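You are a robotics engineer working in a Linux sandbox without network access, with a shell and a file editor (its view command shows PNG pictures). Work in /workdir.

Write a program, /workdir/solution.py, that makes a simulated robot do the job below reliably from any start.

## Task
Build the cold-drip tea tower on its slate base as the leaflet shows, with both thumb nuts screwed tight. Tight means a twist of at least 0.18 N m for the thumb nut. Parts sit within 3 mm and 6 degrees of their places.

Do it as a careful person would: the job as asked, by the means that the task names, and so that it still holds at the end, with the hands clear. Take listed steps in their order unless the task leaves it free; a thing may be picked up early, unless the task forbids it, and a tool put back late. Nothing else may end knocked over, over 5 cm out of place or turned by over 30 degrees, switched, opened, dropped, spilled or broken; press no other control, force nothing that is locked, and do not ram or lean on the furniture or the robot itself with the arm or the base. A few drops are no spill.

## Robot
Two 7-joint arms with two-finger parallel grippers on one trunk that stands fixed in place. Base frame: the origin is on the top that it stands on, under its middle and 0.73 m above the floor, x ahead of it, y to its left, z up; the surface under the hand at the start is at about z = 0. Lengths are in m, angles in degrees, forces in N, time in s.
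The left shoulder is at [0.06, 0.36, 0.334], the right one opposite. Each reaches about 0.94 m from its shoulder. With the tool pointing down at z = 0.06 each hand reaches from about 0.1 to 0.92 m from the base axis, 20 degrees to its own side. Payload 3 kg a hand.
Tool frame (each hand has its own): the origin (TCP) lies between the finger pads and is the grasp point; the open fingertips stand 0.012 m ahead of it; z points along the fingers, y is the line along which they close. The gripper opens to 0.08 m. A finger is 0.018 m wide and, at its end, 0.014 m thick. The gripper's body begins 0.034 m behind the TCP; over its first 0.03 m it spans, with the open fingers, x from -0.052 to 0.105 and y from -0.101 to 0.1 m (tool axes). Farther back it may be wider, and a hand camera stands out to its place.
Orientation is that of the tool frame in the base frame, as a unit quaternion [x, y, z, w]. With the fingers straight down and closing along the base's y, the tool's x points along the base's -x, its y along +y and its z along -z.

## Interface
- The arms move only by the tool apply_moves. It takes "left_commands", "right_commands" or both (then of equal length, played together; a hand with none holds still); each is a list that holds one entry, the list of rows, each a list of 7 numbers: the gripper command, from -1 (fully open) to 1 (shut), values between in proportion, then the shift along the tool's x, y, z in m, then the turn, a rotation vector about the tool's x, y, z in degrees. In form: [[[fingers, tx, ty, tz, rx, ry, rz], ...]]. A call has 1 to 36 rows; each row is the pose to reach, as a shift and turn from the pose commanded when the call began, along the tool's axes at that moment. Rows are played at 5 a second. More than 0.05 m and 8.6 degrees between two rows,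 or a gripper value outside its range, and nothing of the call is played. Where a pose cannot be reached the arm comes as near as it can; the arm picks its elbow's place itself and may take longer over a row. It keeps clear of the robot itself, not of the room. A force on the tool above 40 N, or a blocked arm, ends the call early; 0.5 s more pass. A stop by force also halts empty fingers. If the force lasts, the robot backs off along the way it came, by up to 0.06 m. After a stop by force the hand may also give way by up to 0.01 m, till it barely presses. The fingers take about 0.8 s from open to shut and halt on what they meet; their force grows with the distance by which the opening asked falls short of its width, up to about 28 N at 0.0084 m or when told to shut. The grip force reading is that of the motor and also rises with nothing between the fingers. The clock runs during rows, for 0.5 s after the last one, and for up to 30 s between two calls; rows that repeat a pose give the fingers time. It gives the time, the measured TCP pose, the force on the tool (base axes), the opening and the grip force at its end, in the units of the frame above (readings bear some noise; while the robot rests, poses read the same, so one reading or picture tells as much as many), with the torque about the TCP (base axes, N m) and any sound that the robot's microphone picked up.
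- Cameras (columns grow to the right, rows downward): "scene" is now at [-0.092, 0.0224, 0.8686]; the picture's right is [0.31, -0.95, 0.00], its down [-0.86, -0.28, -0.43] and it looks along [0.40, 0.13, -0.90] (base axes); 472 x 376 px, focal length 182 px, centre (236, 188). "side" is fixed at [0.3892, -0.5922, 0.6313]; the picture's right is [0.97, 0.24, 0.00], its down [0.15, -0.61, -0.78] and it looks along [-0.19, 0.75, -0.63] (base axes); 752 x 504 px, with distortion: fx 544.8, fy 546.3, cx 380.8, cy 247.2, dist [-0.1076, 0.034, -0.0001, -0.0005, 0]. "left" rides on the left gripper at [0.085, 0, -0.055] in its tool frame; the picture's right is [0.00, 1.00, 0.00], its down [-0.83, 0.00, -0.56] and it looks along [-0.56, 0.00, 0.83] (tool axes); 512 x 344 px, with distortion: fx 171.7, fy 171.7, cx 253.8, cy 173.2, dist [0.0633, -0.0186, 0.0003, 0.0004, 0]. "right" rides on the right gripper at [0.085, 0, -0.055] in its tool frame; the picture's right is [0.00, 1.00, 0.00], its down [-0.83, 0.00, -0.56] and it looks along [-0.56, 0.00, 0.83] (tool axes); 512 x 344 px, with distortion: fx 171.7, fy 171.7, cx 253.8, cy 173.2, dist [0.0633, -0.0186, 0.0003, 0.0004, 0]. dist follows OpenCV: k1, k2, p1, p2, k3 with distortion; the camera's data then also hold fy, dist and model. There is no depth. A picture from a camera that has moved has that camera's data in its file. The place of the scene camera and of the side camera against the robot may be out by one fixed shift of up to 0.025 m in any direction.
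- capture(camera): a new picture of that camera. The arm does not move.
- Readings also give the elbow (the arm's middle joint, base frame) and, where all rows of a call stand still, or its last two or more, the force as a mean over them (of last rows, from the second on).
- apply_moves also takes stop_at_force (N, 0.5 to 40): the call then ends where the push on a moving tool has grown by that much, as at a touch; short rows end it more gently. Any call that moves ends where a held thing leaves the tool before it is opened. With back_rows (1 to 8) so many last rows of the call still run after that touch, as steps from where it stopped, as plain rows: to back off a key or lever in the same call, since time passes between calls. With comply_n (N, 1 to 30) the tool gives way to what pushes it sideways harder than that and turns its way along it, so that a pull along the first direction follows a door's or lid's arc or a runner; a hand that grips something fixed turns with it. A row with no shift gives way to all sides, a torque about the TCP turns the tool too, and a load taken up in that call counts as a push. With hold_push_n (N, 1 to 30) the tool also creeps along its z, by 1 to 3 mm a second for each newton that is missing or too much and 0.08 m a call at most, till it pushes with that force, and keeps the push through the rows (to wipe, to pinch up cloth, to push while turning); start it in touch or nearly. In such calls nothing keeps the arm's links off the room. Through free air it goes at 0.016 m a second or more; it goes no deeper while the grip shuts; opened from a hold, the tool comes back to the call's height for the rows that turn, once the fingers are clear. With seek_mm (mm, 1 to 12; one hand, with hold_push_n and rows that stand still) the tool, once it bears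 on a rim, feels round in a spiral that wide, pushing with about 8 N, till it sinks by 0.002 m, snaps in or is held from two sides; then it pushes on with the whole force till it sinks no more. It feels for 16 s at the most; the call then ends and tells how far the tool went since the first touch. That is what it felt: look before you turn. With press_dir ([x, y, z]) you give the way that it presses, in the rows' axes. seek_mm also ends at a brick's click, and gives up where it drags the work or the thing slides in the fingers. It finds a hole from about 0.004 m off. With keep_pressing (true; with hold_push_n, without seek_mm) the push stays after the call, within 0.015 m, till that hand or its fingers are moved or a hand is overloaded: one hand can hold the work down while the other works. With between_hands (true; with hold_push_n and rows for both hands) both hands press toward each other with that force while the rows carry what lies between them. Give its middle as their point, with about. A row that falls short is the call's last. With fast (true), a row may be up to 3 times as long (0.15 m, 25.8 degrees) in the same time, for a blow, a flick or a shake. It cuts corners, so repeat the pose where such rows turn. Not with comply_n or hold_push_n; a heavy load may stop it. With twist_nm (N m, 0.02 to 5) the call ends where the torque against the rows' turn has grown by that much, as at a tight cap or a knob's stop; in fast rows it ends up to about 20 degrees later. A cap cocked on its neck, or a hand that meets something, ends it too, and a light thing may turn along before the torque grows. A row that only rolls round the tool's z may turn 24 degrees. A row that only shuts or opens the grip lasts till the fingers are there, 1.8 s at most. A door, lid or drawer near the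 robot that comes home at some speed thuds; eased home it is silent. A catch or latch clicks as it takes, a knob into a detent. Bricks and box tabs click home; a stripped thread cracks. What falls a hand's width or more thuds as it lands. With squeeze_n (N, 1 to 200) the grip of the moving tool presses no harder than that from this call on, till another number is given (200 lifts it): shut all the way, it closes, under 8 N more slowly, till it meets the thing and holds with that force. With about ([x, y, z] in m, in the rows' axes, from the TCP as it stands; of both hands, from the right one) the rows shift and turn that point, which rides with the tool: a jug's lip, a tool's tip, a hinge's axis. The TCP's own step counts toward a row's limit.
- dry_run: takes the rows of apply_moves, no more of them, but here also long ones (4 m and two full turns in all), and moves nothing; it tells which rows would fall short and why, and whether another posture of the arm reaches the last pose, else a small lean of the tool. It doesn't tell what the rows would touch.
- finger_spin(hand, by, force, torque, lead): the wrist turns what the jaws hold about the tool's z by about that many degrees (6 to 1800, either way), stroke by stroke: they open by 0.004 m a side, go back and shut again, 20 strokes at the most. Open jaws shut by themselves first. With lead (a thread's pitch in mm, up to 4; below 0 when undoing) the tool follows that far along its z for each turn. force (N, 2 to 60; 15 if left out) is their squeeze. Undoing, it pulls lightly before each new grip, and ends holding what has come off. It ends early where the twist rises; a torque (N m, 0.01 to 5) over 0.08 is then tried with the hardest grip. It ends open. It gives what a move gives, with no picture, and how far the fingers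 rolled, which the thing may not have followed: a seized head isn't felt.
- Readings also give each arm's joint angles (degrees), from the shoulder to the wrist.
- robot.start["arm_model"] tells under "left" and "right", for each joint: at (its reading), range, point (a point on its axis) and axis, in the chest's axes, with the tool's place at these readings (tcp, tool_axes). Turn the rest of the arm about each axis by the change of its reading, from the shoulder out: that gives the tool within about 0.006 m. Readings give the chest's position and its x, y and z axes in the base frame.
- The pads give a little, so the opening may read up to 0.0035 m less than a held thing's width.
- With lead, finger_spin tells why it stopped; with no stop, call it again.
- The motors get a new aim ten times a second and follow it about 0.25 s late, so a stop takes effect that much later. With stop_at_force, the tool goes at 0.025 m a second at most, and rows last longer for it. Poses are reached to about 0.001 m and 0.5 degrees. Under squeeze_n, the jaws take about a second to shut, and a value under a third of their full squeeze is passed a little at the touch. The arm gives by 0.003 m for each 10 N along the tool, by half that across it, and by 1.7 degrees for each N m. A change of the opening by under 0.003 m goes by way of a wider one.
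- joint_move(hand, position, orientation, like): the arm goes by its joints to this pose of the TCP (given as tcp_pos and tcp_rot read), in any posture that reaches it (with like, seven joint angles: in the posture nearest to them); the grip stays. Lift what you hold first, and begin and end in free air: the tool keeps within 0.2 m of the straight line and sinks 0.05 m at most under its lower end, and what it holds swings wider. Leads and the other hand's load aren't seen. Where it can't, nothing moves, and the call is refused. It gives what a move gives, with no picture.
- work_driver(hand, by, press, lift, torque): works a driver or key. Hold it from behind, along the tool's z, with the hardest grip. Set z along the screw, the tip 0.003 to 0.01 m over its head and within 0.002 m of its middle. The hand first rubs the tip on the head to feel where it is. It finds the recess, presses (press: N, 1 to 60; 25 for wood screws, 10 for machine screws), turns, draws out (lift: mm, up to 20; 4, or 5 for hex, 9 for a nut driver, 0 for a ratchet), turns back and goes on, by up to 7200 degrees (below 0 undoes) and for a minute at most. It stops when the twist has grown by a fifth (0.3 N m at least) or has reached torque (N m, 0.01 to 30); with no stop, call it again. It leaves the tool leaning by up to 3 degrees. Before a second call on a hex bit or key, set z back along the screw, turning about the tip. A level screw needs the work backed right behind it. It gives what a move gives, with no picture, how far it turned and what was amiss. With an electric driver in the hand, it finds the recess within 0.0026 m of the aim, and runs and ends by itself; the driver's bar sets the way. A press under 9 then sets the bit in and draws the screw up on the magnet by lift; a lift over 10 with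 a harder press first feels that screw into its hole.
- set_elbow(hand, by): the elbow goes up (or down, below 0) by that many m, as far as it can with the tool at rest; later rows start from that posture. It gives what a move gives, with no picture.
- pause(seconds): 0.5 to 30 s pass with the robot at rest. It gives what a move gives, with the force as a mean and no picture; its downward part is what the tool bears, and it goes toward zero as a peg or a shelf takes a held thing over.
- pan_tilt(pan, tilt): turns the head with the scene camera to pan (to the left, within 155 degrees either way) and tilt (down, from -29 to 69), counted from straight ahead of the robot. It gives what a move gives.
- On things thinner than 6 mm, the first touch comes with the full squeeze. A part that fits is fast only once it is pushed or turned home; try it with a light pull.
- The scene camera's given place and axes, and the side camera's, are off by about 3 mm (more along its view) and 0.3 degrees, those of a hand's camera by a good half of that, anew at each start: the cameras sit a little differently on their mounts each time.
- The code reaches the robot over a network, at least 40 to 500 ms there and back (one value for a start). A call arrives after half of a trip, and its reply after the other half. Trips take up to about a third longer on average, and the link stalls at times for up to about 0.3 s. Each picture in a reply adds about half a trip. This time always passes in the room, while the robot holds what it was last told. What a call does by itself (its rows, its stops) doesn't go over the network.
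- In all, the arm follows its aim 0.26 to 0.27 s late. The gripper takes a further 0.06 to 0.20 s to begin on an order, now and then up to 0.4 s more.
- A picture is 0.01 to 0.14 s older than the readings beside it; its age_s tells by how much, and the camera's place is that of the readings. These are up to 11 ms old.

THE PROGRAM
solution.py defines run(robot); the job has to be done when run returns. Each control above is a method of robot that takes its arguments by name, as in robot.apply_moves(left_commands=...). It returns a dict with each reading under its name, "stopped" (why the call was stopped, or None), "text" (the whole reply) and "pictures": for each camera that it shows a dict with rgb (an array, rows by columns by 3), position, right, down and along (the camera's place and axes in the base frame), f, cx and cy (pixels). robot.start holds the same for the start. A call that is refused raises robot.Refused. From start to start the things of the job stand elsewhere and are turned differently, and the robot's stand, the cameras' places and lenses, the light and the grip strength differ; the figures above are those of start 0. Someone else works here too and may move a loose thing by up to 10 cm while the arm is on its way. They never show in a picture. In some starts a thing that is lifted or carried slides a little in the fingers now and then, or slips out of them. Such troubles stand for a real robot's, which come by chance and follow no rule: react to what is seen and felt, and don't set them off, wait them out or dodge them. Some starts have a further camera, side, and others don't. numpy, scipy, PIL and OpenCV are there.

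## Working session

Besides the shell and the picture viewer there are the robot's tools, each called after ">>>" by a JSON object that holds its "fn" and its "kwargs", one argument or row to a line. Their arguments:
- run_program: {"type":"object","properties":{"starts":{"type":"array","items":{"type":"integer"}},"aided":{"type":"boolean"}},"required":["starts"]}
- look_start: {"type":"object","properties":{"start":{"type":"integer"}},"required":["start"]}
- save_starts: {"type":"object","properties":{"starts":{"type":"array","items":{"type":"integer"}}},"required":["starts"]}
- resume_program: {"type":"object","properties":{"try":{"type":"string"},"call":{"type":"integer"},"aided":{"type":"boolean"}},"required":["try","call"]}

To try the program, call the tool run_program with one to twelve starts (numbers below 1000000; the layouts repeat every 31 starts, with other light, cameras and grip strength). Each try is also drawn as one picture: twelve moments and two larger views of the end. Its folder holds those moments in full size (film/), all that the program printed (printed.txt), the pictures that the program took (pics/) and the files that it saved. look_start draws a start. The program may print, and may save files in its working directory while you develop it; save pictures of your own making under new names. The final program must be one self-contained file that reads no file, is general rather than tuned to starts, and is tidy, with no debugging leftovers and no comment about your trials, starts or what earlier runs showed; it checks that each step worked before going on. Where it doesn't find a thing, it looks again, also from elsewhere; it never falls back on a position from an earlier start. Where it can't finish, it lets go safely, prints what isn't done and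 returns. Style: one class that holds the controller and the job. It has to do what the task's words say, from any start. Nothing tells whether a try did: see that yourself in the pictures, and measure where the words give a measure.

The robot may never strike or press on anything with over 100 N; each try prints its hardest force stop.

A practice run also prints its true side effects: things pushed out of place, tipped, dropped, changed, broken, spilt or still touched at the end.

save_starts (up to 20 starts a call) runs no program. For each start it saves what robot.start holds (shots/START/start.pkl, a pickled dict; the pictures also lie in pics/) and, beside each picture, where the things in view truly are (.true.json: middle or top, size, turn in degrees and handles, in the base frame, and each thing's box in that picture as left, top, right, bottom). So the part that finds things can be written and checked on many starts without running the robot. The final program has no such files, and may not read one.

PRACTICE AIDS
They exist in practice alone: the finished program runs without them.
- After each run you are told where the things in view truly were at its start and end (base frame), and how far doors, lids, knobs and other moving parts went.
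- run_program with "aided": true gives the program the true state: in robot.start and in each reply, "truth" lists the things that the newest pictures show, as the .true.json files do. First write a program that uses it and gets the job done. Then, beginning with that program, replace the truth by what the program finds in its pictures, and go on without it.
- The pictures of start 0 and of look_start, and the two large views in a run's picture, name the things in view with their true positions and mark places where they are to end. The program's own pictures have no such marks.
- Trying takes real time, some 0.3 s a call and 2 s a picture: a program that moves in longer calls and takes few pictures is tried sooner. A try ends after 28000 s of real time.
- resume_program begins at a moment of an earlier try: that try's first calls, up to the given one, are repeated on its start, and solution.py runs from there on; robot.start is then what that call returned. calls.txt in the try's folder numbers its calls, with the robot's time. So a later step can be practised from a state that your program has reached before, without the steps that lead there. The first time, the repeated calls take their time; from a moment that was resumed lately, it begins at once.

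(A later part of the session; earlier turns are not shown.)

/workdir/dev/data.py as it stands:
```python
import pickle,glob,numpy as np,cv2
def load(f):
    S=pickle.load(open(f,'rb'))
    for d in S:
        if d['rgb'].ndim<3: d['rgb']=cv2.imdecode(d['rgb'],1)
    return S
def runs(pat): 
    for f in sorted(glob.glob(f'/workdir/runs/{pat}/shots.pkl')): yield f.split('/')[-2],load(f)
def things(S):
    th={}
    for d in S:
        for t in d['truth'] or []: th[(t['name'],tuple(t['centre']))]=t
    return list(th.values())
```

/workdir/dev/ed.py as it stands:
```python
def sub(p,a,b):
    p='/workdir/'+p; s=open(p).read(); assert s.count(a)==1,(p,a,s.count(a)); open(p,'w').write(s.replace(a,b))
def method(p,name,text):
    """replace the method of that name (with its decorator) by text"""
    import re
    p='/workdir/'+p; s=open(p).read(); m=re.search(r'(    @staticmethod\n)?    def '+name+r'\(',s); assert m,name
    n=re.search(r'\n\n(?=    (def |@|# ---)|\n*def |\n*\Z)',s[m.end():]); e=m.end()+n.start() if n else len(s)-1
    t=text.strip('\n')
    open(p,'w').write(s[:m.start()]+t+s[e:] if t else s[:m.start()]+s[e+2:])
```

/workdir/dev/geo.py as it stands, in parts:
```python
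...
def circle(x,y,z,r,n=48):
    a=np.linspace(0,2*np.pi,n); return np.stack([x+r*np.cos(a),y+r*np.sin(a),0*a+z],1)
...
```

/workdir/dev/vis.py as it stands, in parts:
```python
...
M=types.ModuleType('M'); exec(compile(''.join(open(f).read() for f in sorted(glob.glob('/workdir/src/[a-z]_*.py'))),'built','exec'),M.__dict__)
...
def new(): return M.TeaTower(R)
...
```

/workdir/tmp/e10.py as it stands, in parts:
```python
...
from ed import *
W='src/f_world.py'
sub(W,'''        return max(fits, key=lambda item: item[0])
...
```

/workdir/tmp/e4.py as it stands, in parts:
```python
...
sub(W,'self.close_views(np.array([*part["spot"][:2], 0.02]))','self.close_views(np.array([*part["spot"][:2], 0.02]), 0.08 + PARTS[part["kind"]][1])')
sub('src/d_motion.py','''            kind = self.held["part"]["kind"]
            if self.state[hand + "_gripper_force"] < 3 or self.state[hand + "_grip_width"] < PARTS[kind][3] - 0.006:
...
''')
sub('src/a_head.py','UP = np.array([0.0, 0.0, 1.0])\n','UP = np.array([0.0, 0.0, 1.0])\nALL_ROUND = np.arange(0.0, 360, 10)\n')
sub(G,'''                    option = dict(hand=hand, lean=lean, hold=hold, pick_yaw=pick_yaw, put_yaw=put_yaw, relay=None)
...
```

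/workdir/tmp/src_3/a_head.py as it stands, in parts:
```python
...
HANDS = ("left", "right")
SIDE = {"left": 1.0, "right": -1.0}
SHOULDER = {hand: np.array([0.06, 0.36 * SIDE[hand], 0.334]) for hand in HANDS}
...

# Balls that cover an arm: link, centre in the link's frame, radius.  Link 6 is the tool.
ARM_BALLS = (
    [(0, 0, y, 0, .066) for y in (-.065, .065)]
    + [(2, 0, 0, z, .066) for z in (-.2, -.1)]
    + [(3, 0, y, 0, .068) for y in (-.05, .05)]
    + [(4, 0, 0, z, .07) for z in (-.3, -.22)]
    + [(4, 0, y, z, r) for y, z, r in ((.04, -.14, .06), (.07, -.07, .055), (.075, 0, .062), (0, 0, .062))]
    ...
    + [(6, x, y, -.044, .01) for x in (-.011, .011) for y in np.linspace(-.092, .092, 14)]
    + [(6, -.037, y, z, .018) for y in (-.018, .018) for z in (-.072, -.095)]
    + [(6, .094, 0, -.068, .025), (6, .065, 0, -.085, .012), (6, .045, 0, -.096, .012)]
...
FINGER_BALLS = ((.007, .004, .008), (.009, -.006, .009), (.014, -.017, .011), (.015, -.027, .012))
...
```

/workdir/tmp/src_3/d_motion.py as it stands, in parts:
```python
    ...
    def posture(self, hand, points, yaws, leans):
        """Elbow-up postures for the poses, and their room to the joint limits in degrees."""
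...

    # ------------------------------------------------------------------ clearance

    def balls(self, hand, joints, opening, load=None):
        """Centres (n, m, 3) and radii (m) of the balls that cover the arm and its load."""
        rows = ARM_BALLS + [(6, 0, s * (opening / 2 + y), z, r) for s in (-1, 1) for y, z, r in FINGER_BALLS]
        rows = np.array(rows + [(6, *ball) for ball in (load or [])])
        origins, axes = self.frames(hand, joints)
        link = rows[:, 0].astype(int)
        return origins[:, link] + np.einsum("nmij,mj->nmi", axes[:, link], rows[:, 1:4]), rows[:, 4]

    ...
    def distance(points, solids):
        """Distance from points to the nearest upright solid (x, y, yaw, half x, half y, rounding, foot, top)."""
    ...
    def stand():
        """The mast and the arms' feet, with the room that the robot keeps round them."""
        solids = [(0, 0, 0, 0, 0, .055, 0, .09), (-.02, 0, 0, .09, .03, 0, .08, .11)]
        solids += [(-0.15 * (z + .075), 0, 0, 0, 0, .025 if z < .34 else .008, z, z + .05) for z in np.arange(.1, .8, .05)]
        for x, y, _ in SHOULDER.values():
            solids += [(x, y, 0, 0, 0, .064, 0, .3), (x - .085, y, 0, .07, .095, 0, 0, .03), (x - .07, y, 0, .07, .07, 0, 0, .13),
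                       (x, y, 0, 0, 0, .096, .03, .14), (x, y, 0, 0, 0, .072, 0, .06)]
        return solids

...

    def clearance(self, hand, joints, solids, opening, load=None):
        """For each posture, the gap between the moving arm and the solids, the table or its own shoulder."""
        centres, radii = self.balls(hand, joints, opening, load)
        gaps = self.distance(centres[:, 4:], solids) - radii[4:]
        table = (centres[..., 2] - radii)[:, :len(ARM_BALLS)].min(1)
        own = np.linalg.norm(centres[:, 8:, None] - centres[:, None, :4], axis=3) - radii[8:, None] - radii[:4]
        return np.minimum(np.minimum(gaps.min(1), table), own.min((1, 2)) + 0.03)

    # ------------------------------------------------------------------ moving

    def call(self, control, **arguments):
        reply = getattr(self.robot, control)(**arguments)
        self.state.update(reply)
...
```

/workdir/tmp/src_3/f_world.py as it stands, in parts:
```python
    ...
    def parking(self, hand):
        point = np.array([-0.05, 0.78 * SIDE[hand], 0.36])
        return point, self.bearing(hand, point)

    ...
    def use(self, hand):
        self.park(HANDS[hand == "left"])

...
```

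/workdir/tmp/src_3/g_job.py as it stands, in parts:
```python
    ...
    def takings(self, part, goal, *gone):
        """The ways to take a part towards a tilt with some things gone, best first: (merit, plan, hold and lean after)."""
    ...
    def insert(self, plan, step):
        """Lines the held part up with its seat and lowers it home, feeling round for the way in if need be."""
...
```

```bash
cd /workdir && cat > tmp/gp2.py <<'E'
import sys,re; sys.path.insert(0,'dev')
from vis import *
D=pickle.load(open('tmp/gp.pkl','rb')); T=new(); st=T.stand(); rows=[]
for d in D:
    if d['k'] is None: continue
    c,r=T.balls(d['h'],d['qs'][d['k']-1:d['k']+1],d['open']); c=c.mean(0)
    G=np.array([T.distance(c[4:],[s])-r[4:] for s in st]); i,j=np.unravel_index(G.argmin(),G.shape); j+=4
    o=M.HANDS[d['h']=='left']; co,ro=T.balls(o,d['other'][None],.08); E=np.linalg.norm(c[:,None]-co[0][None],axis=2)-r[:,None]-ro[None]; a,b=np.unravel_index(E.argmin(),E.shape)
    if 'other' in d['why']: print('OTHER',d['h'],d['foot'],np.round(d['pts'][d['k']]*1000),round(d['yaw']),d['lean'],f'stand {G.min()*1000:.0f} s{i} b{j} other {E.min()*1000:.0f} b{a} o{b}',np.round(c[a]*1000))
    elif G.min()>.012: print('BODY',d['h'],d['foot'],np.round(d['pts'][d['k']]*1000),round(d['yaw']),d['lean'],f'stand {G.min()*1000:.0f} s{i} b{j}',np.round(c[j]*1000),f'other {E.min()*1000:.0f} b{a} o{b}',d['short'])
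    if 'body' in d['why'] and d['foot']!='mast':
        v=c[j]-M.SHOULDER[d['foot']]; rows.append((j,np.hypot(*v[:2]),c[j,2],np.degrees(np.arctan2(v[1],v[0])),G.min(),r[j]))
rows=np.array(rows)
import matplotlib; matplotlib.use('Agg'); import matplotlib.pyplot as P
E
python3 -c "import matplotlib" 2>&1; sed -i '$d' tmp/gp2.py; cat >> tmp/gp2.py <<'E'
for name,sel in (('palm3',(rows[:,0]>=31)&(rows[:,0]<59)),('fing',rows[:,0]>=66),('bump',(rows[:,0]>=59)&(rows[:,0]<63)),('cam',(rows[:,0]>=63)&(rows[:,0]<66))):
    R=rows[sel]; print(name)
    for lo in np.arange(0,.18,.015):
        s=R[(R[:,2]>=lo)&(R[:,2]<lo+.015)]
        if len(s): print(f'  z{lo*1000:.0f} n{len(s)} gap',np.round(1000*np.percentile(s[:,4],[0,50,100])),'rad',np.round(1000*np.percentile(s[:,1]-s[:,5],[0,50,100])))
E
OMP_NUM_THREADS=1 python3 tmp/gp2.py
```

```text
Traceback (most recent call last):
  File "<string>", line 1, in <module>
    import matplotlib
ModuleNotFoundError: No module named 'matplotlib'
OTHER left right [ 205. -275.   55.] 7 25.0 stand 4 s24 b63 other 76 b11 o1 [ 243. -194.  262.]
OTHER left right [ 237. -373.   58.] 15 15.0 stand -6 s24 b63 other 33 b11 o1 [ 253. -280.  262.]
OTHER left right [ 209. -220.   59.] 129 -25.0 stand 5 s24 b30 other 49 b12 o1 [ 268. -290.  256.]
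OTHER left right [ 128. -238.  150.] 306 -25.0 stand 4 s21 b31 other 46 b60 o1 [ 110. -241.  252.]
OTHER left right [ 245. -293.   93.] 314 25.0 stand 20 s24 b45 other 42 b11 o1 [ 280. -279.  315.]
OTHER left right [ 237. -389.   35.] 239 -25.0 stand 1 s24 b31 other 64 b11 o1 [ 230. -246.  207.]
OTHER left right [ 224. -291.   12.] 316 25.0 stand 1 s24 b45 other 55 b11 o1 [ 260. -275.  234.]
BODY left right [ 169. -283.  111.] 254 -35.0 stand 13 s24 b66 [ 141. -276.  107.] other 67 b13 o1 0.004
OTHER left right [ 143. -246.  119.] 35 15.0 stand -12 s21 b63 other 20 b13 o1 [ 180. -219.  285.]
OTHER left right [ 186. -275.   94.] 42 15.0 stand -7 s21 b63 other 29 b12 o1 [ 229. -236.  303.]
BODY left right [  99. -232.  150.] 296 -25.0 stand 12 s24 b66 [  73. -246.  146.] other 59 b60 o1 0.004
BODY left right [ 157. -276.   27.] 217 -25.0 stand 13 s24 b61 [ 166. -291.  108.] other 74 b12 o1 0.005
OTHER left right [ 186. -209.   62.] 146 -35.0 stand 5 s24 b44 other 69 b11 o1 [ 253. -206.  276.]
OTHER left right [ 180. -276.   49.] 161 -35.0 stand 1 s24 b44 other 57 b11 o1 [ 260. -243.  258.]
OTHER left right [ 192. -208.  101.] 317 35.0 stand 5 s24 b45 other 47 b16 o1 [ 203. -312.  214.]
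OTHER left right [ 185. -294.  128.] 36 15.0 stand -18 s21 b63 other 7 b13 o1 [ 223. -267.  294.]
OTHER left right [ 247. -387.   41.] 249 -25.0 stand 0 s24 b31 other 66 b12 o1 [ 281. -301.  237.]
OTHER left right [ 220. -261.   52.] 142 -15.0 stand 2 s24 b44 other 43 b12 o1 [ 265. -295.  261.]
OTHER left right [ 195. -280.   27.] 340 15.0 stand -1 s24 b45 other 41 b12 o1 [ 248. -299.  236.]
BODY left left [180. 295.  55.] 15 60.0 stand 12 s19 b70 [170. 322.  53.] other 511 b0 o1 0.004
BODY left left [166. 322. 162.] 8 60.0 stand 13 s19 b70 [158. 351. 161.] other 509 b0 o1 0.004
OTHER left right [ 177. -311.   95.] 355 35.0 stand 7 s21 b63 other 41 b11 o1 [ 258. -249.  296.]
OTHER left right [ 210. -221.   87.] 308 25.0 stand 6 s24 b24 other 36 b12 o1 [ 267. -292.  284.]
OTHER left right [ 206. -277.   60.] 18 25.0 stand 3 s24 b63 other 80 b11 o1 [ 235. -182.  262.]
OTHER left right [ 193. -250.   43.] 333 35.0 stand 3 s24 b45 other 69 b11 o1 [ 267. -233.  255.]
BODY left right [ 158. -272.   60.] 235 -25.0 stand 13 s24 b59 [ 143. -263.  141.] other 64 b12 o1 0.004
OTHER left right [ 166. -290.   24.] 173 -35.0 stand 4 s24 b71 other 66 b11 o1 [ 245. -234.  228.]
OTHER left right [ 180. -278.   56.] 164 -35.0 stand 6 s24 b44 other 57 b11 o1 [ 260. -240.  264.]
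OTHER left right [ 219. -233.   32.] 122 -35.0 stand 3 s24 b30 other 50 b11 o1 [ 260. -264.  251.]
OTHER left right [ 190. -322.   76.] 338 35.0 stand 10 s24 b66 other 41 b11 o1 [ 275. -291.  283.]
OTHER left right [ 166. -277.   71.] 4 35.0 stand 11 s24 b66 other 64 b11 o1 [ 237. -202.  271.]
OTHER left right [ 173. -267.  109.] 348 35.0 stand 9 s24 b45 other 51 b11 o1 [ 253. -221.  315.]
OTHER left right [ 189. -252.   33.] 334 35.0 stand 1 s24 b45 other 72 b11 o1 [ 264. -233.  245.]
OTHER left right [ 152. -262.   79.] 35 25.0 stand -8 s21 b63 other 56 b12 o1 [ 228. -208.  275.]
OTHER left right [ 162. -302.   80.] 214 -35.0 stand 17 s24 b66 other 62 b11 o1 [ 196. -180.  267.]
OTHER left right [ 181. -328.  124.] 26 25.0 stand -17 s21 b63 other 19 b63 o1 [ 131. -352.  225.]
OTHER left right [ 175. -277.   51.] 177 -35.0 stand 16 s24 b70 other 70 b11 o1 [ 250. -214.  255.]
OTHER left right [ 253. -374.   56.] 254 -25.0 stand 4 s24 b31 other 61 b12 o1 [ 279. -286.  253.]
OTHER left right [ 181. -306.   26.] 160 -25.0 stand -1 s24 b44 other 38 b11 o1 [ 231. -259.  240.]
OTHER left right [ 147. -249.  124.] 12 35.0 stand 14 s24 b66 other 42 b63 o1 [ 111. -256.  233.]
OTHER left right [ 192. -283.   27.] 337 25.0 stand 0 s24 b45 other 51 b11 o1 [ 239. -241.  243.]
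BODY left left [154. 301.  98.] 327 70.0 stand 12 s19 b66 [128. 266.  96.] other 455 b11 o1 0.003
OTHER left mast [ -92. -238.  240.] 84 -25.0 stand 7 s10 b7 other -13 b16 o0 [ -27. -301.  365.]
OTHER left mast [-107. -244.  260.] 84 -25.0 stand 4 s10 b7 other -7 b10 o2 [ -18. -273.  478.]
BODY left mast [ 85. -97. 225.] 220 15.0 stand 34 s4 b31 [ 11. -41. 264.] other 70 b15 o1 0.007
BODY left mast [  86. -102.  225.] 220 15.0 stand 37 s4 b31 [ 11. -45. 265.] other 67 b15 o1 0.005
BODY left mast [ 87. -94. 223.] 220 15.0 stand 33 s4 b31 [ 12. -39. 263.] other 72 b15 o1 0.007
BODY left mast [ 87. -95. 220.] 220 15.0 stand 33 s4 b31 [ 12. -40. 261.] other 71 b15 o1 0.006
BODY left mast [ 88. -93. 222.] 220 15.0 stand 33 s4 b31 [ 13. -38. 262.] other 73 b15 o1 0.007
BODY left mast [ 43. -54. 152.] 176 0.0 stand 17 s4 b59 [  9. -32. 224.] other 139 b15 o1 0.003
BODY left mast [  -1. -159.  146.] 108 15.0 stand 24 s6 b11 [ 45. -46. 335.] other 88 b63 o1 0.005
BODY left mast [   3. -146.  107.] 108 15.0 stand 19 s5 b12 [-13. -94. 317.] other 113 b10 o1 0.004
BODY left mast [   3. -178.  106.] 108 15.0 stand 28 s21 b63 [  28. -247.  197.] other 87 b10 o1 0.003
BODY left mast [  -6. -180.  185.] 108 15.0 stand 20 s6 b11 [ 30. -59. 370.] other 53 b63 o0 0.004
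BODY right left [196. 232.  30.] 267 15.0 stand 27 s19 b45 [106. 235.  75.] other 76 b12 o0 0.004
BODY right left [116. 256.  33.] 114 -35.0 stand 15 s19 b70 [ 89. 245.  30.] other 103 b10 o0 0.003
OTHER right left [202. 299.  24.] 101 -35.0 stand 4 s19 b44 other 81 b10 o0 [110. 173. 202.]
OTHER right left [158. 247.  98.] 329 15.0 stand -5 s16 b63 other 25 b12 o0 [207. 218. 307.]
OTHER right left [147. 265. 115.] 315 25.0 stand -15 s16 b63 other 25 b10 o0 [100. 184. 333.]
OTHER right left [162. 250. 141.] 55 -35.0 stand -1 s16 b44 other 49 b15 o0 [ 60. 225. 254.]
BODY right left [138. 253.  18.] 109 -25.0 stand 13 s19 b61 [121. 249.  99.] other 89 b12 o0 0.004
OTHER right left [139. 251.  71.] 320 25.0 stand -7 s16 b63 other 34 b10 o0 [ 97. 180. 293.]
BODY right left [144. 263.  63.] 129 -25.0 stand 13 s19 b61 [129. 253. 144.] other 41 b10 o0 0.005
BODY right right [ 113. -242.  159.] 5 70.0 stand 12 s24 b66 [ 112. -272.  159.] other 395 b10 o0 0.005
BODY right right [  95. -255.  160.] 58 60.0 stand 13 s24 b66 [ 118. -274.  160.] other 312 b10 o0 0.005
BODY right right [ 165. -336.  161.] 38 60.0 stand 12 s24 b70 [ 144. -314.  160.] other 404 b10 o0 0.005
OTHER right left [154. 256. 128.] 323 15.0 stand -17 s16 b63 other 10 b13 o0 [191. 228. 294.]
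OTHER right left [158. 268.  83.] 313 25.0 stand -9 s16 b63 other 24 b10 o0 [107. 187. 300.]
OTHER right left [146. 271. 123.] 314 25.0 stand -21 s16 b63 other 22 b10 o0 [ 98. 187. 339.]
OTHER right left [258. 355.  21.] 84 -35.0 stand 1 s19 b30 other 80 b9 o0 [145. 170. 222.]
BODY right left [140. 270.  13.] 112 -35.0 stand 13 s19 b61 [128. 252.  93.] other 96 b10 o0 0.006
BODY right left [114. 238.  86.] 140 -25.0 stand 16 s19 b66 [141. 271.  83.] other 49 b10 o0 0.003
BODY right right [ 161. -358.  161.] 350 70.0 stand 13 s24 b66 [ 150. -400.  161.] other 501 b1 o0 0.004
BODY right right [ 178. -277.  106.] 80 60.0 stand 13 s24 b70 [ 136. -271.  104.] other 328 b12 o0 0.004
BODY right right [ 197. -330.   36.] 52 70.0 stand 12 s24 b70 [ 163. -306.   34.] other 398 b9 o0 0.003
OTHER right mast [111. 213. 226.] 105 0.0 stand 38 s16 b61 other 1 b60 o0 [120. 252. 320.]
OTHER right mast [102. 196. 211.] 238 15.0 stand 11 s6 b10 other -4 b63 o0 [141. 257. 302.]
OTHER right mast [ 92. 181. 245.] 238 15.0 stand 11 s7 b10 other 4 b63 o0 [132. 241. 335.]
OTHER right mast [108. 110. 241.] 99 35.0 stand 67 s16 b13 other 13 b12 o2 [ 89. 231. 419.]
BODY right mast [ -54. -184.  293.] 19 55.0 stand 39 s21 b31 [  17. -257.  309.] other 326 b15 o0 0.003
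OTHER right mast [144. 163. 257.] 169 15.0 stand 46 s9 b9 other -0 b17 o0 [133. 240. 352.]
OTHER right mast [133. 192. 204.] 201 15.0 stand 15 s16 b17 other 1 b17 o0 [ 82. 251. 298.]
OTHER right mast [ 98. 143. 297.] 132 35.0 stand 23 s10 b8 other 13 b17 o0 [118. 233. 377.]
palm3
  z30 n4 gap [-3.  4.  6.] rad [ 93. 100. 102.]
  z45 n31 gap [-8. -0.  7.] rad [ 88.  96. 103.]
  z60 n58 gap [-7.  3.  9.] rad [ 89.  99. 105.]
  z75 n54 gap [-7.  3. 27.] rad [ 89.  99. 123.]
  z90 n32 gap [-0.  4.  7.] rad [ 96. 100. 103.]
  z105 n10 gap [2. 4. 6.] rad [ 98. 100. 102.]
  z120 n13 gap [ 2.  4. 10.] rad [ 98. 100. 106.]
  z135 n18 gap [0. 4. 8.] rad [ 96.  99. 102.]
  z150 n6 gap [7. 9. 9.] rad [ 91.  98. 101.]
fing
  z0 n1 gap [-9. -9. -9.] rad [63. 63. 63.]
  z15 n27 gap [-8.  4. 15.] rad [ 87.  98. 111.]
  z30 n14 gap [-1.  9. 12.] rad [ 95. 105. 108.]
  z45 n23 gap [-3.  7. 12.] rad [ 93. 103. 108.]
  z60 n3 gap [-1.  1. 11.] rad [ 95.  97. 107.]
  z75 n4 gap [ 7.  8. 16.] rad [103. 104. 112.]
  z90 n5 gap [ 8. 10. 13.] rad [104. 106. 109.]
  z105 n5 gap [-5. 11. 13.] rad [ 91. 107. 109.]
  z120 n4 gap [ 4. 10. 11.] rad [100. 106. 107.]
  z135 n6 gap [-0.  8. 12.] rad [ 94. 104. 108.]
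  z150 n7 gap [10. 12. 13.] rad [88. 91. 97.]
bump
  z75 n1 gap [1. 1. 1.] rad [97. 97. 97.]
  z90 n12 gap [ 4.  7. 13.] rad [100. 103. 109.]
  z105 n5 gap [ 5. 10. 13.] rad [101. 106. 109.]
  z120 n5 gap [ 7. 10. 11.] rad [103. 106. 107.]
  z135 n7 gap [ 5. 11. 13.] rad [101. 107. 109.]
cam
  z75 n4 gap [-7. -2. -1.] rad [89. 94. 95.]
  z90 n2 gap [-4. -2. -1.] rad [92. 94. 95.]
  z105 n10 gap [-4. -1.  1.] rad [92. 95. 97.]
  z120 n21 gap [-12.  -5.   2.] rad [84. 91. 98.]
  z135 n21 gap [-12.  -3.   3.] rad [84. 93. 99.]
  z150 n8 gap [-4.  2.  8.] rad [ 87.  91. 100.]
  z165 n1 gap [8. 8. 8.] rad [92. 92. 92.]
```

```bash
cd /workdir && cat > tmp/gp3.py <<'E'
import sys,re; sys.path.insert(0,'dev')
from vis import *
D=pickle.load(open('tmp/gp.pkl','rb')); T=new(); st=T.stand(); A0=list(M.ARM_BALLS)
for sign in (1,-1):
  M.ARM_BALLS[:]=[(l,x,y*(sign if l==4 else 1),z,r) for l,x,y,z,r in A0]
  for h in M.HANDS:
    res={}
    for d in D:
        if d['h']!=h: continue
        k=d['k']
        c,r=T.balls(h,d['qs'][k-1:k+1] if k else d['qs'][-1:],d['open']); c=c.mean(0)
        G=np.array([T.distance(c[4:],[s])-r[4:] for s in st]); i,j=np.unravel_index(G.argmin(),G.shape); j+=4
        o=M.HANDS[h=='left']; co,ro=T.balls(o,d['other'][None],.08); E=np.linalg.norm(c[:,None]-co[0][None],axis=2)-r[:,None]-ro[None]; a,b=np.unravel_index(E.argmin(),E.shape)
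        key=('free' if k is None else 'other' if 'other' in d['why'] else 'body')
        if E.min()<G.min(): key+=f' o b{min(a,17)}'; g=E.min()
        else: key+=f" {'mast' if i<16 else 'foot'} b{min(j,17)}"; g=G.min()
        res.setdefault(key,[]).append(round(g*1000))
    print(sign,h)
    for k,v in sorted(res.items()): print('   ',k,len(v),sorted(v) if len(v)<24 else np.percentile(v,[0,5,50,95,100]))
E
OMP_NUM_THREADS=1 python3 tmp/gp3.py
```

```text
1 left
    body foot b15 2 [-8, -6]
    body foot b16 1 [-9]
    body foot b17 268 [-12.  -5.   3.  11.  28.]
    body mast b11 7 [-17, -12, 4, 4, 11, 20, 24]
    body mast b12 11 [-17, -16, -16, -13, -9, -4, -4, -2, -1, 1, 19]
    body mast b13 2 [-16, -11]
    body mast b16 7 [-35, -25, -24, -19, -19, -18, -12]
    body mast b17 75 [-15. -11.  -1.  33.  37.]
    free foot b17 3 [-4, 1, 21]
    free mast b11 1 [24]
    free mast b12 1 [6]
    free mast b16 2 [49, 60]
    free mast b17 8 [7, 10, 21, 22, 24, 60, 65, 98]
    free mast b7 6 [-39, -33, -29, 16, 28, 30]
    other foot b17 35 [-18.  -13.5   3.   16.3  20. ]
    other o b10 1 [-7]
    other o b16 1 [-13]
1 right
    body foot b13 3 [-7, -3, -3]
    body foot b15 5 [-18, -14, -11, -10, -4]
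    body foot b16 9 [-8, -8, -6, -6, -4, -4, -3, -2, -1]
    body foot b17 272 [-12.  -5.   3.  12.  39.]
    body mast b10 44 [-59.   -50.85 -27.     0.85   3.  ]
    body mast b12 1 [-6]
    body mast b13 2 [-13, -9]
    body mast b15 1 [-13]
    body mast b16 1 [-6]
    body mast b17 37 [-27.  -18.2  -5.    4.4   6. ]
    body mast b9 6 [-46, -45, -43, -37, -22, -11]
    free foot b17 1 [100]
    free mast b10 18 [-74, -66, -60, -53, -48, -42, -38, -36, -33, -32, -29, -20, -3, 1, 11, 13, 28, 71]
    free mast b12 4 [-10, -5, 37, 53]
    free mast b15 1 [1]
    free mast b17 2 [18, 27]
    free mast b8 1 [1]
    free mast b9 4 [-45, -42, -1, 7]
    free o b12 1 [87]
    other foot b17 9 [-21, -17, -15, -9, -7, -5, -1, 1, 4]
    other o b12 1 [13]
    other o b17 6 [-4, 0, 1, 1, 4, 13]
-1 left
    body foot b10 1 [-10]
    body foot b15 2 [-8, -6]
    body foot b16 1 [-9]
    body foot b17 246 [-12.  -5.   3.  11.  13.]
    body mast b10 47 [-67.  -57.7 -26.   -0.3   0. ]
    body mast b12 9 [-16, -16, -13, -9, -4, -4, -2, -1, 1]
    body mast b16 4 [-24, -19, -18, -12]
    body mast b17 44 [-15.  -12.7  -2.    6.   10. ]
    body mast b9 3 [-13, 5, 10]
    body o b10 16 [-32, -15, -15, -13, -12, -12, -11, -5, -4, -3, -2, -1, 1, 1, 2, 3]
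    free foot b17 2 [-4, 1]
    free mast b10 1 [44]
    free mast b12 1 [6]
    free mast b16 2 [49, 60]
    free mast b17 7 [7, 10, 21, 22, 24, 65, 98]
    free mast b7 2 [-39, -33]
    free mast b8 4 [-44, -41, 5, 15]
    free mast b9 2 [-41, -25]
    other foot b17 7 [-18, -12, -8, -7, 0, 3, 4]
    other o b10 28 [-39.   -34.95 -10.     2.65  13.  ]
    other o b16 2 [-13, -4]
-1 right
    body foot b13 3 [-7, -3, -3]
    body foot b15 5 [-18, -14, -11, -10, -4]
    body foot b16 9 [-8, -8, -6, -6, -4, -4, -3, -2, -1]
    body foot b17 272 [-12.  -5.   3.  12.  39.]
    body mast b11 13 [1, 20, 22, 23, 24, 24, 24, 26, 33, 34, 34, 45, 46]
    body mast b12 1 [-6]
    body mast b13 3 [-13, -9, 6]
    body mast b15 1 [-13]
    body mast b16 1 [-6]
    body mast b17 72 [-27.   -17.45  -4.5   28.15  51.  ]
    body o b16 1 [50]
    free foot b17 1 [100]
    free mast b11 7 [-9, -4, 5, 17, 26, 31, 36]
    free mast b12 4 [-10, -5, 37, 53]
    free mast b13 1 [-10]
    free mast b15 3 [-5, -2, 1]
    free mast b16 1 [95]
    free mast b17 9 [-14, 18, 25, 26, 27, 27, 27, 27, 30]
    free o b12 1 [87]
    free o b15 1 [37]
    free o b16 2 [34, 82]
    free o b17 2 [47, 59]
    other foot b17 9 [-21, -17, -15, -9, -7, -5, -1, 1, 4]
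    other o b12 1 [13]
    other o b17 6 [-4, 0, 1, 1, 4, 13]
```

```bash
cd /workdir && python3 - <<'P'
import cv2,numpy as np,glob
ims=[cv2.resize(cv2.imread(glob.glob(f'shots/{n}/pics/*scene.png')[0]),(320,255)) for n in (1,5,9,13,15,20,24,28)]
ims+=[cv2.resize(cv2.imread(f),(320,255)) for f in sorted(glob.glob('runs/031_start3/film/*.png'))[:12:3]]
cv2.imwrite('tmp/a.png',np.vstack([np.hstack(ims[i:i+4]) for i in (0,4,8)]))
P
```

```text
(no output)
```

View /workdir/tmp/a.png

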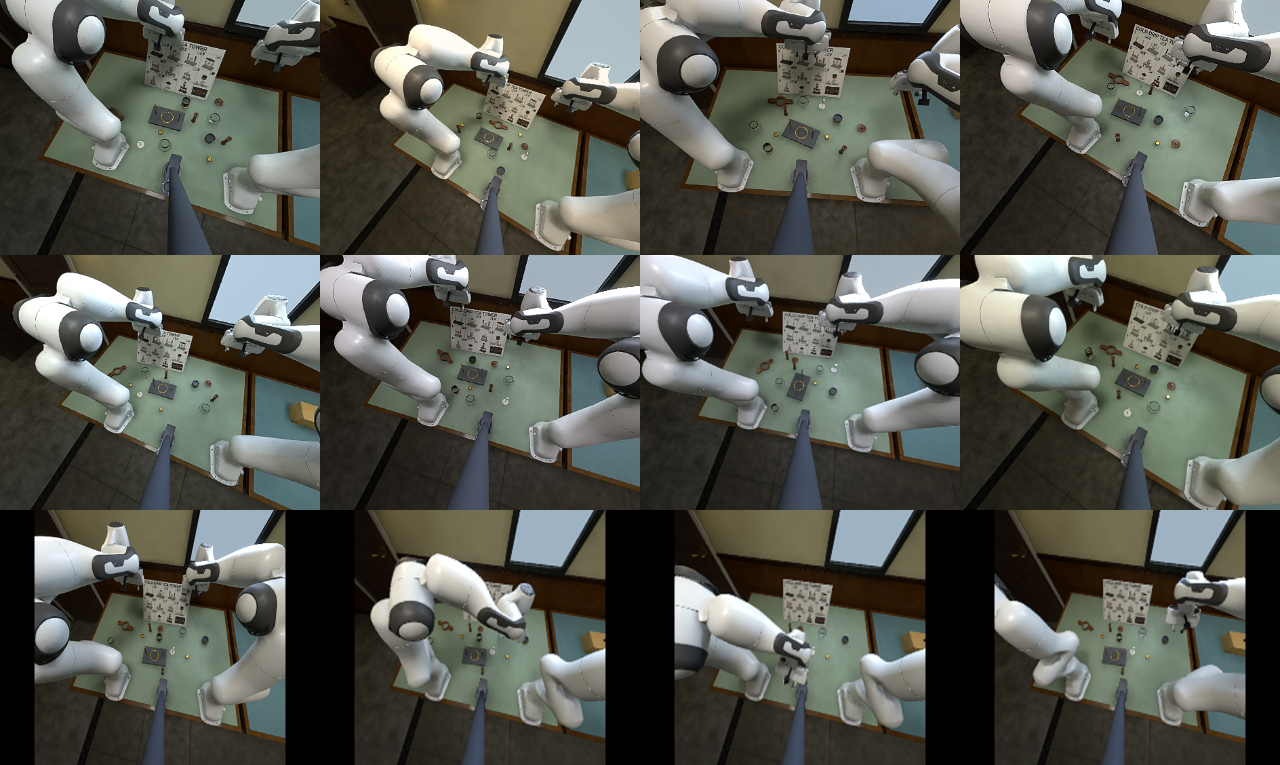

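```bash
cd /workdir && python3 - <<'P'
import cv2,numpy as np,pickle
s=pickle.load(open('shots/5/start.pkl','rb'))['pictures']['scene']
im=s['rgb'][:,:,::-1].copy(); im=(255*(im/255)**.5).astype(np.uint8); im=cv2.resize(im,None,fx=2,fy=2)
A=np.array([s['right'],s['down'],s['along']])
for y in (1.0,1.2,1.4,1.6):
    pts=np.array([(x,y,-.73) for x in np.arange(-.6,.9,.05)]); l=(pts-s['position'])@A.T
    for u in l: cv2.circle(im,(int(2*(u[0]/u[2]*s['f']+s['cx'])),int(2*(u[1]/u[2]*s['f']+s['cy']))),2,(0,0,255) if y==1.0 else (0,255,0) if y==1.2 else (255,0,0) if y==1.4 else (0,255,255),-1)
cv2.imwrite('tmp/a.png',im)
P
```

```text
(no output)
```

View /workdir/tmp/a.png

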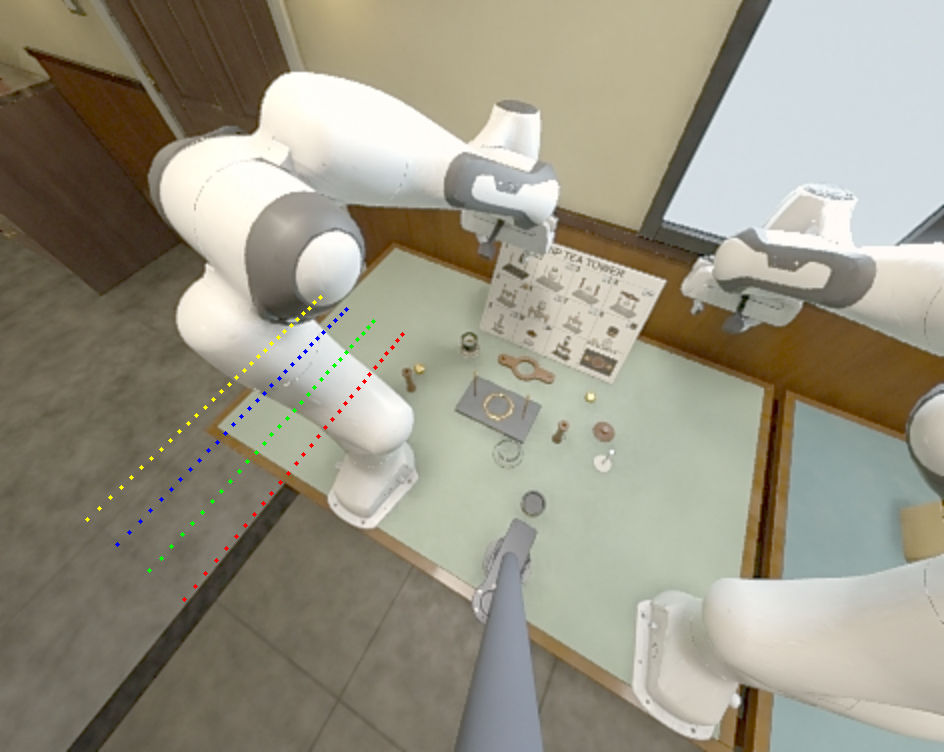

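```bash
cd /workdir && python3 - <<'P'
import sys; sys.path.insert(0,'dev')
from ed import *
sub('src/a_head.py',"# Balls that cover an arm: link, centre in the link's frame, radius.  Link 6 is the tool.",
 "# Balls that cover the right arm, and mirrored the left: link, centre in the link's frame, radius.  Link 6 is the tool.")
sub('src/a_head.py',"[(6, -.037, y, z, .018) for","[(6, -.037, y, z, .022) for")
sub('src/d_motion.py',"""        rows = np.array(rows + [(6, *ball) for ball in (load or [])])
""","""        rows = np.vstack([np.multiply(rows, (1, 1, -SIDE[hand], 1, 1)), *((6, *ball) for ball in load or [])])
""")
sub('src/d_motion.py',"(x, y, 0, 0, 0, .096, .03, .14)","(x, y, 0, 0, 0, .1, .03, .145)")
method('src/d_motion.py','clearance','''
    def clearance(self, hand, joints, solids, opening, load=None):
        """For each posture, the gap between the moving arm and the solids, the table or its own shoulder."""
        centres, radii = self.balls(hand, joints, opening, load)
        arm, fingers = slice(len(ARM_BALLS)), slice(len(ARM_BALLS), len(ARM_BALLS) + 2 * len(FINGER_BALLS))
        gaps = self.distance(centres[:, 4:], solids) - radii[4:]
        table = centres[:, arm, 2] - radii[arm]
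        own = np.linalg.norm(centres[:, 8:, None] - centres[:, None, :4], axis=3) - radii[8:, None] - radii[:4] + 0.03
        # The robot keeps its fingers further from its stand than the rest of the hand.
        kept = self.distance(centres[:, fingers], self.stand()) - radii[fingers] - 0.008
        return np.hstack([gaps, table, own.min(2), kept]).min(1)
''')
sub('src/f_world.py',"point = np.array([-0.05, 0.78 * SIDE[hand], 0.36])","point = np.array([-0.06, 0.9 * SIDE[hand], 0.36])")
P
cat > tmp/near.py <<'E'
import sys; sys.path.insert(0,'dev')
from vis import *
T=new(); T.base=np.array([.3,0.05,0]); T.leaflet=np.array([.63,.06,0])
print(np.degrees(T.posture('left',T.parking('left')[0][None],np.array([T.parking('left')[1]]),np.zeros(1))[0]))
for kind in sys.argv[1].split(','):
  for r in (.12,.135,.15,.18):
    out=[]
    for b in (-120,-105,-90,-75,-60,-45,-20,0,20,45,70):
        sp=np.array([.06+r*np.cos(np.radians(b)),.36+r*np.sin(np.radians(b)),0]); part=dict(kind=kind,spot=sp,tilt=0,unsure=False); T.loose=[part]
        m,p,_=max(T.takings(part,0),key=lambda w:w[0]); out.append(f"{b}:{m:5.2f}{p['hand'][0]}{p['lean']:<4}")
    print(f'{kind[-6:]:6}',r,' '.join(out),flush=True)
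E
(OMP_NUM_THREADS=1 python3 tmp/near.py "thumb nut,lid,drip valve" > tmp/p1.txt &  OMP_NUM_THREADS=1 python3 tmp/near.py "pillar,leaf chamber,carafe" > tmp/p2.txt; wait); cat tmp/p1.txt tmp/p2.txt
```

```text
[[-102.53   -0.21   -0.    114.58   -0.     65.63   -0.  ]]
mb nut 0.12 -120:-0.73l55   -105:-0.56l55   -90:-0.34r-35  -75: 0.02l60   -60:-0.06l60   -45: 0.02r60   -20: 0.02l60   0: 0.02l60   20: 0.02l60   45: 0.02l60   70: 0.02l60  
mb nut 0.135 -120:-0.25l45   -105:-0.16l55   -90: 0.52l55   -75: 0.64r-25  -60: 0.74r-25  -45: 0.64r-25  -20: 0.52l55   0: 0.52r55   20: 0.52l55   45: 0.52l55   70: 0.52l55  
mb nut 0.15 -120: 0.20l45   -105: 0.23l55   -90: 1.03r-25  -75: 1.03r-25  -60: 1.03r-25  -45: 1.03r-25  -20: 1.03r-25  0: 0.76r45   20: 0.52r55   45: 0.52l55   70: 0.52l55  
mb nut 0.18 -120: 0.84l45   -105: 0.44r35   -90: 1.03r25   -75: 1.03r-15  -60: 1.05r-15  -45: 1.05r-15  -20: 1.04r-15  0: 1.03r45   20: 1.03r45   45: 0.88l45   70: 0.89l45  
lid    0.12 -120:-0.69l55   -105:-0.22l55   -90:-0.22l55   -75: 0.15r-35  -60: 0.29r-35  -45: 0.15r-35  -20: 0.22l60   0: 0.22l60   20: 0.22l60   45: 0.07l60   70: 0.22l60  
lid    0.135 -120:-0.11l55   -105: 0.04l55   -90: 0.57l55   -75: 0.67l55   -60: 0.74r-25  -45: 0.77r55   -20: 0.79r55   0: 0.78r55   20: 0.67l55   45: 0.67l55   70: 0.67l55  
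lid    0.15 -120: 0.23l55   -105: 0.37l55   -90: 1.03r-25  -75: 1.03r-25  -60: 1.03r-25  -45: 1.04r-25  -20: 1.03r-25  0: 1.03r55   20: 1.00l55   45: 1.00l55   70: 1.00l55  
lid    0.18 -120: 0.92l55   -105: 0.44r35   -90: 1.03r-25  -75: 1.04r-15  -60: 1.05r-15  -45: 1.05r-15  -20: 1.04r45   0: 1.04r45   20: 1.03r55   45: 1.02l55   70: 1.02l55  
 valve 0.12 -120:-0.94l55   -105:-0.18l55   -90:-0.17l55   -75: 0.39r-35  -60: 0.64r-35  -45: 0.39r-35  -20: 0.48l60   0: 0.48l60   20: 0.48l60   45: 0.32l60   70: 0.48l60  
 valve 0.135 -120:-0.34l45   -105:-0.23l55   -90: 0.51l55   -75: 0.79r-35  -60: 0.79r-35  -45: 1.03r60   -20: 1.03r60   0: 1.02l60   20: 1.02l60   45: 1.02l60   70: 1.02l60  
 valve 0.15 -120: 0.09l45   -105: 0.22l55   -90: 1.03r-25  -75: 1.03r-25  -60: 1.03r-25  -45: 1.04r-25  -20: 1.03r55   0: 1.03r60   20: 1.02l60   45: 1.02l60   70: 1.02l60  
 valve 0.18 -120: 0.86l45   -105: 0.56l55   -90: 1.03r-25  -75: 1.05r-15  -60: 1.05r-15  -45: 1.05r-15  -20: 1.04r45   0: 1.03r55   20: 1.03r55   45: 1.03l55   70: 1.03l55  
[[-102.53   -0.21   -0.    114.58   -0.     65.63   -0.  ]]
pillar 0.12 -120: 0.01l55   -105:-0.22l55   -90: 0.30l55   -75: 0.27r-15  -60: 0.40r-25  -45: 0.23r-25  -20: 0.30l55   0: 0.30l55   20: 0.30l55   45: 0.13l55   70: 0.30l55  
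pillar 0.135 -120: 0.67l55   -105: 0.41l55   -90: 0.76l60   -75: 1.03r-25  -60: 1.03r-25  -45: 1.03r-25  -20: 1.02l60   0: 1.02l60   20: 1.02l60   45: 1.01l60   70: 1.02l60  
pillar 0.15 -120: 1.03l60   -105: 1.00l60   -90: 1.03r-25  -75: 1.04r-25  -60: 1.05r-35  -45: 1.04r-35  -20: 1.04l60   0: 1.04l60   20: 1.04l60   45: 1.04l60   70: 1.04l60  
pillar 0.18 -120: 1.03l55   -105: 1.03r60   -90: 1.04r45   -75: 1.05r-15  -60: 1.05r-15  -45: 1.05r-15  -20: 1.05r-35  0: 1.05l60   20: 1.05l60   45: 1.05l60   70: 1.05l60  
hamber 0.12 -120: 0.04l55   -105:-0.19l55   -90: 0.34l55   -75: 0.35r-35  -60: 0.59r-35  -45: 0.35r-35  -20: 0.51l60   0: 0.51l60   20: 0.51l60   45: 0.29l55   70: 0.51l60  
hamber 0.135 -120: 0.49l55   -105: 0.27l55   -90: 0.65l55   -75: 1.03r-35  -60: 1.03r-35  -45: 1.03r-35  -20: 1.02l60   0: 1.02l60   20: 1.02l60   45: 1.01l60   70: 1.02l60  
hamber 0.15 -120: 0.71l55   -105: 0.76l60   -90: 1.03r-25  -75: 1.03r-25  -60: 1.04r-35  -45: 1.05r-35  -20: 1.04l60   0: 1.04l60   20: 1.04l60   45: 1.04l60   70: 1.04l60  
hamber 0.18 -120: 1.03l55   -105: 0.82r45   -90: 1.04r-35  -75: 1.05r-25  -60: 1.05r-25  -45: 1.05r-25  -20: 1.05r55   0: 1.05l60   20: 1.05l60   45: 1.05l60   70: 1.05l60  
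carafe 0.12 -120: 0.04l55   -105:-0.20l55   -90: 0.49l60   -75: 0.34r-35  -60: 0.57r-35  -45: 0.34r-35  -20: 0.49l60   0: 0.49l60   20: 0.49l60   45: 0.27l55   70: 0.49l60  
carafe 0.135 -120: 0.52l55   -105: 0.28l55   -90: 0.64l55   -75: 1.03r-35  -60: 1.03r-35  -45: 1.03r-35  -20: 1.02l60   0: 1.02l60   20: 1.02l60   45: 1.02l60   70: 1.02l60  
carafe 0.15 -120: 1.01l60   -105: 0.79l60   -90: 1.03r-25  -75: 1.04r-25  -60: 1.05r-35  -45: 1.05r-35  -20: 1.04l60   0: 1.04l60   20: 1.04l60   45: 1.04l60   70: 1.04l60  
carafe 0.18 -120: 1.03l55   -105: 1.03r55   -90: 1.04r-35  -75: 1.05r-25  -60: 1.05r-25  -45: 1.05r-25  -20: 1.05r-35  0: 1.05l60   20: 1.05l60   45: 1.05l60   70: 1.05l60  
```

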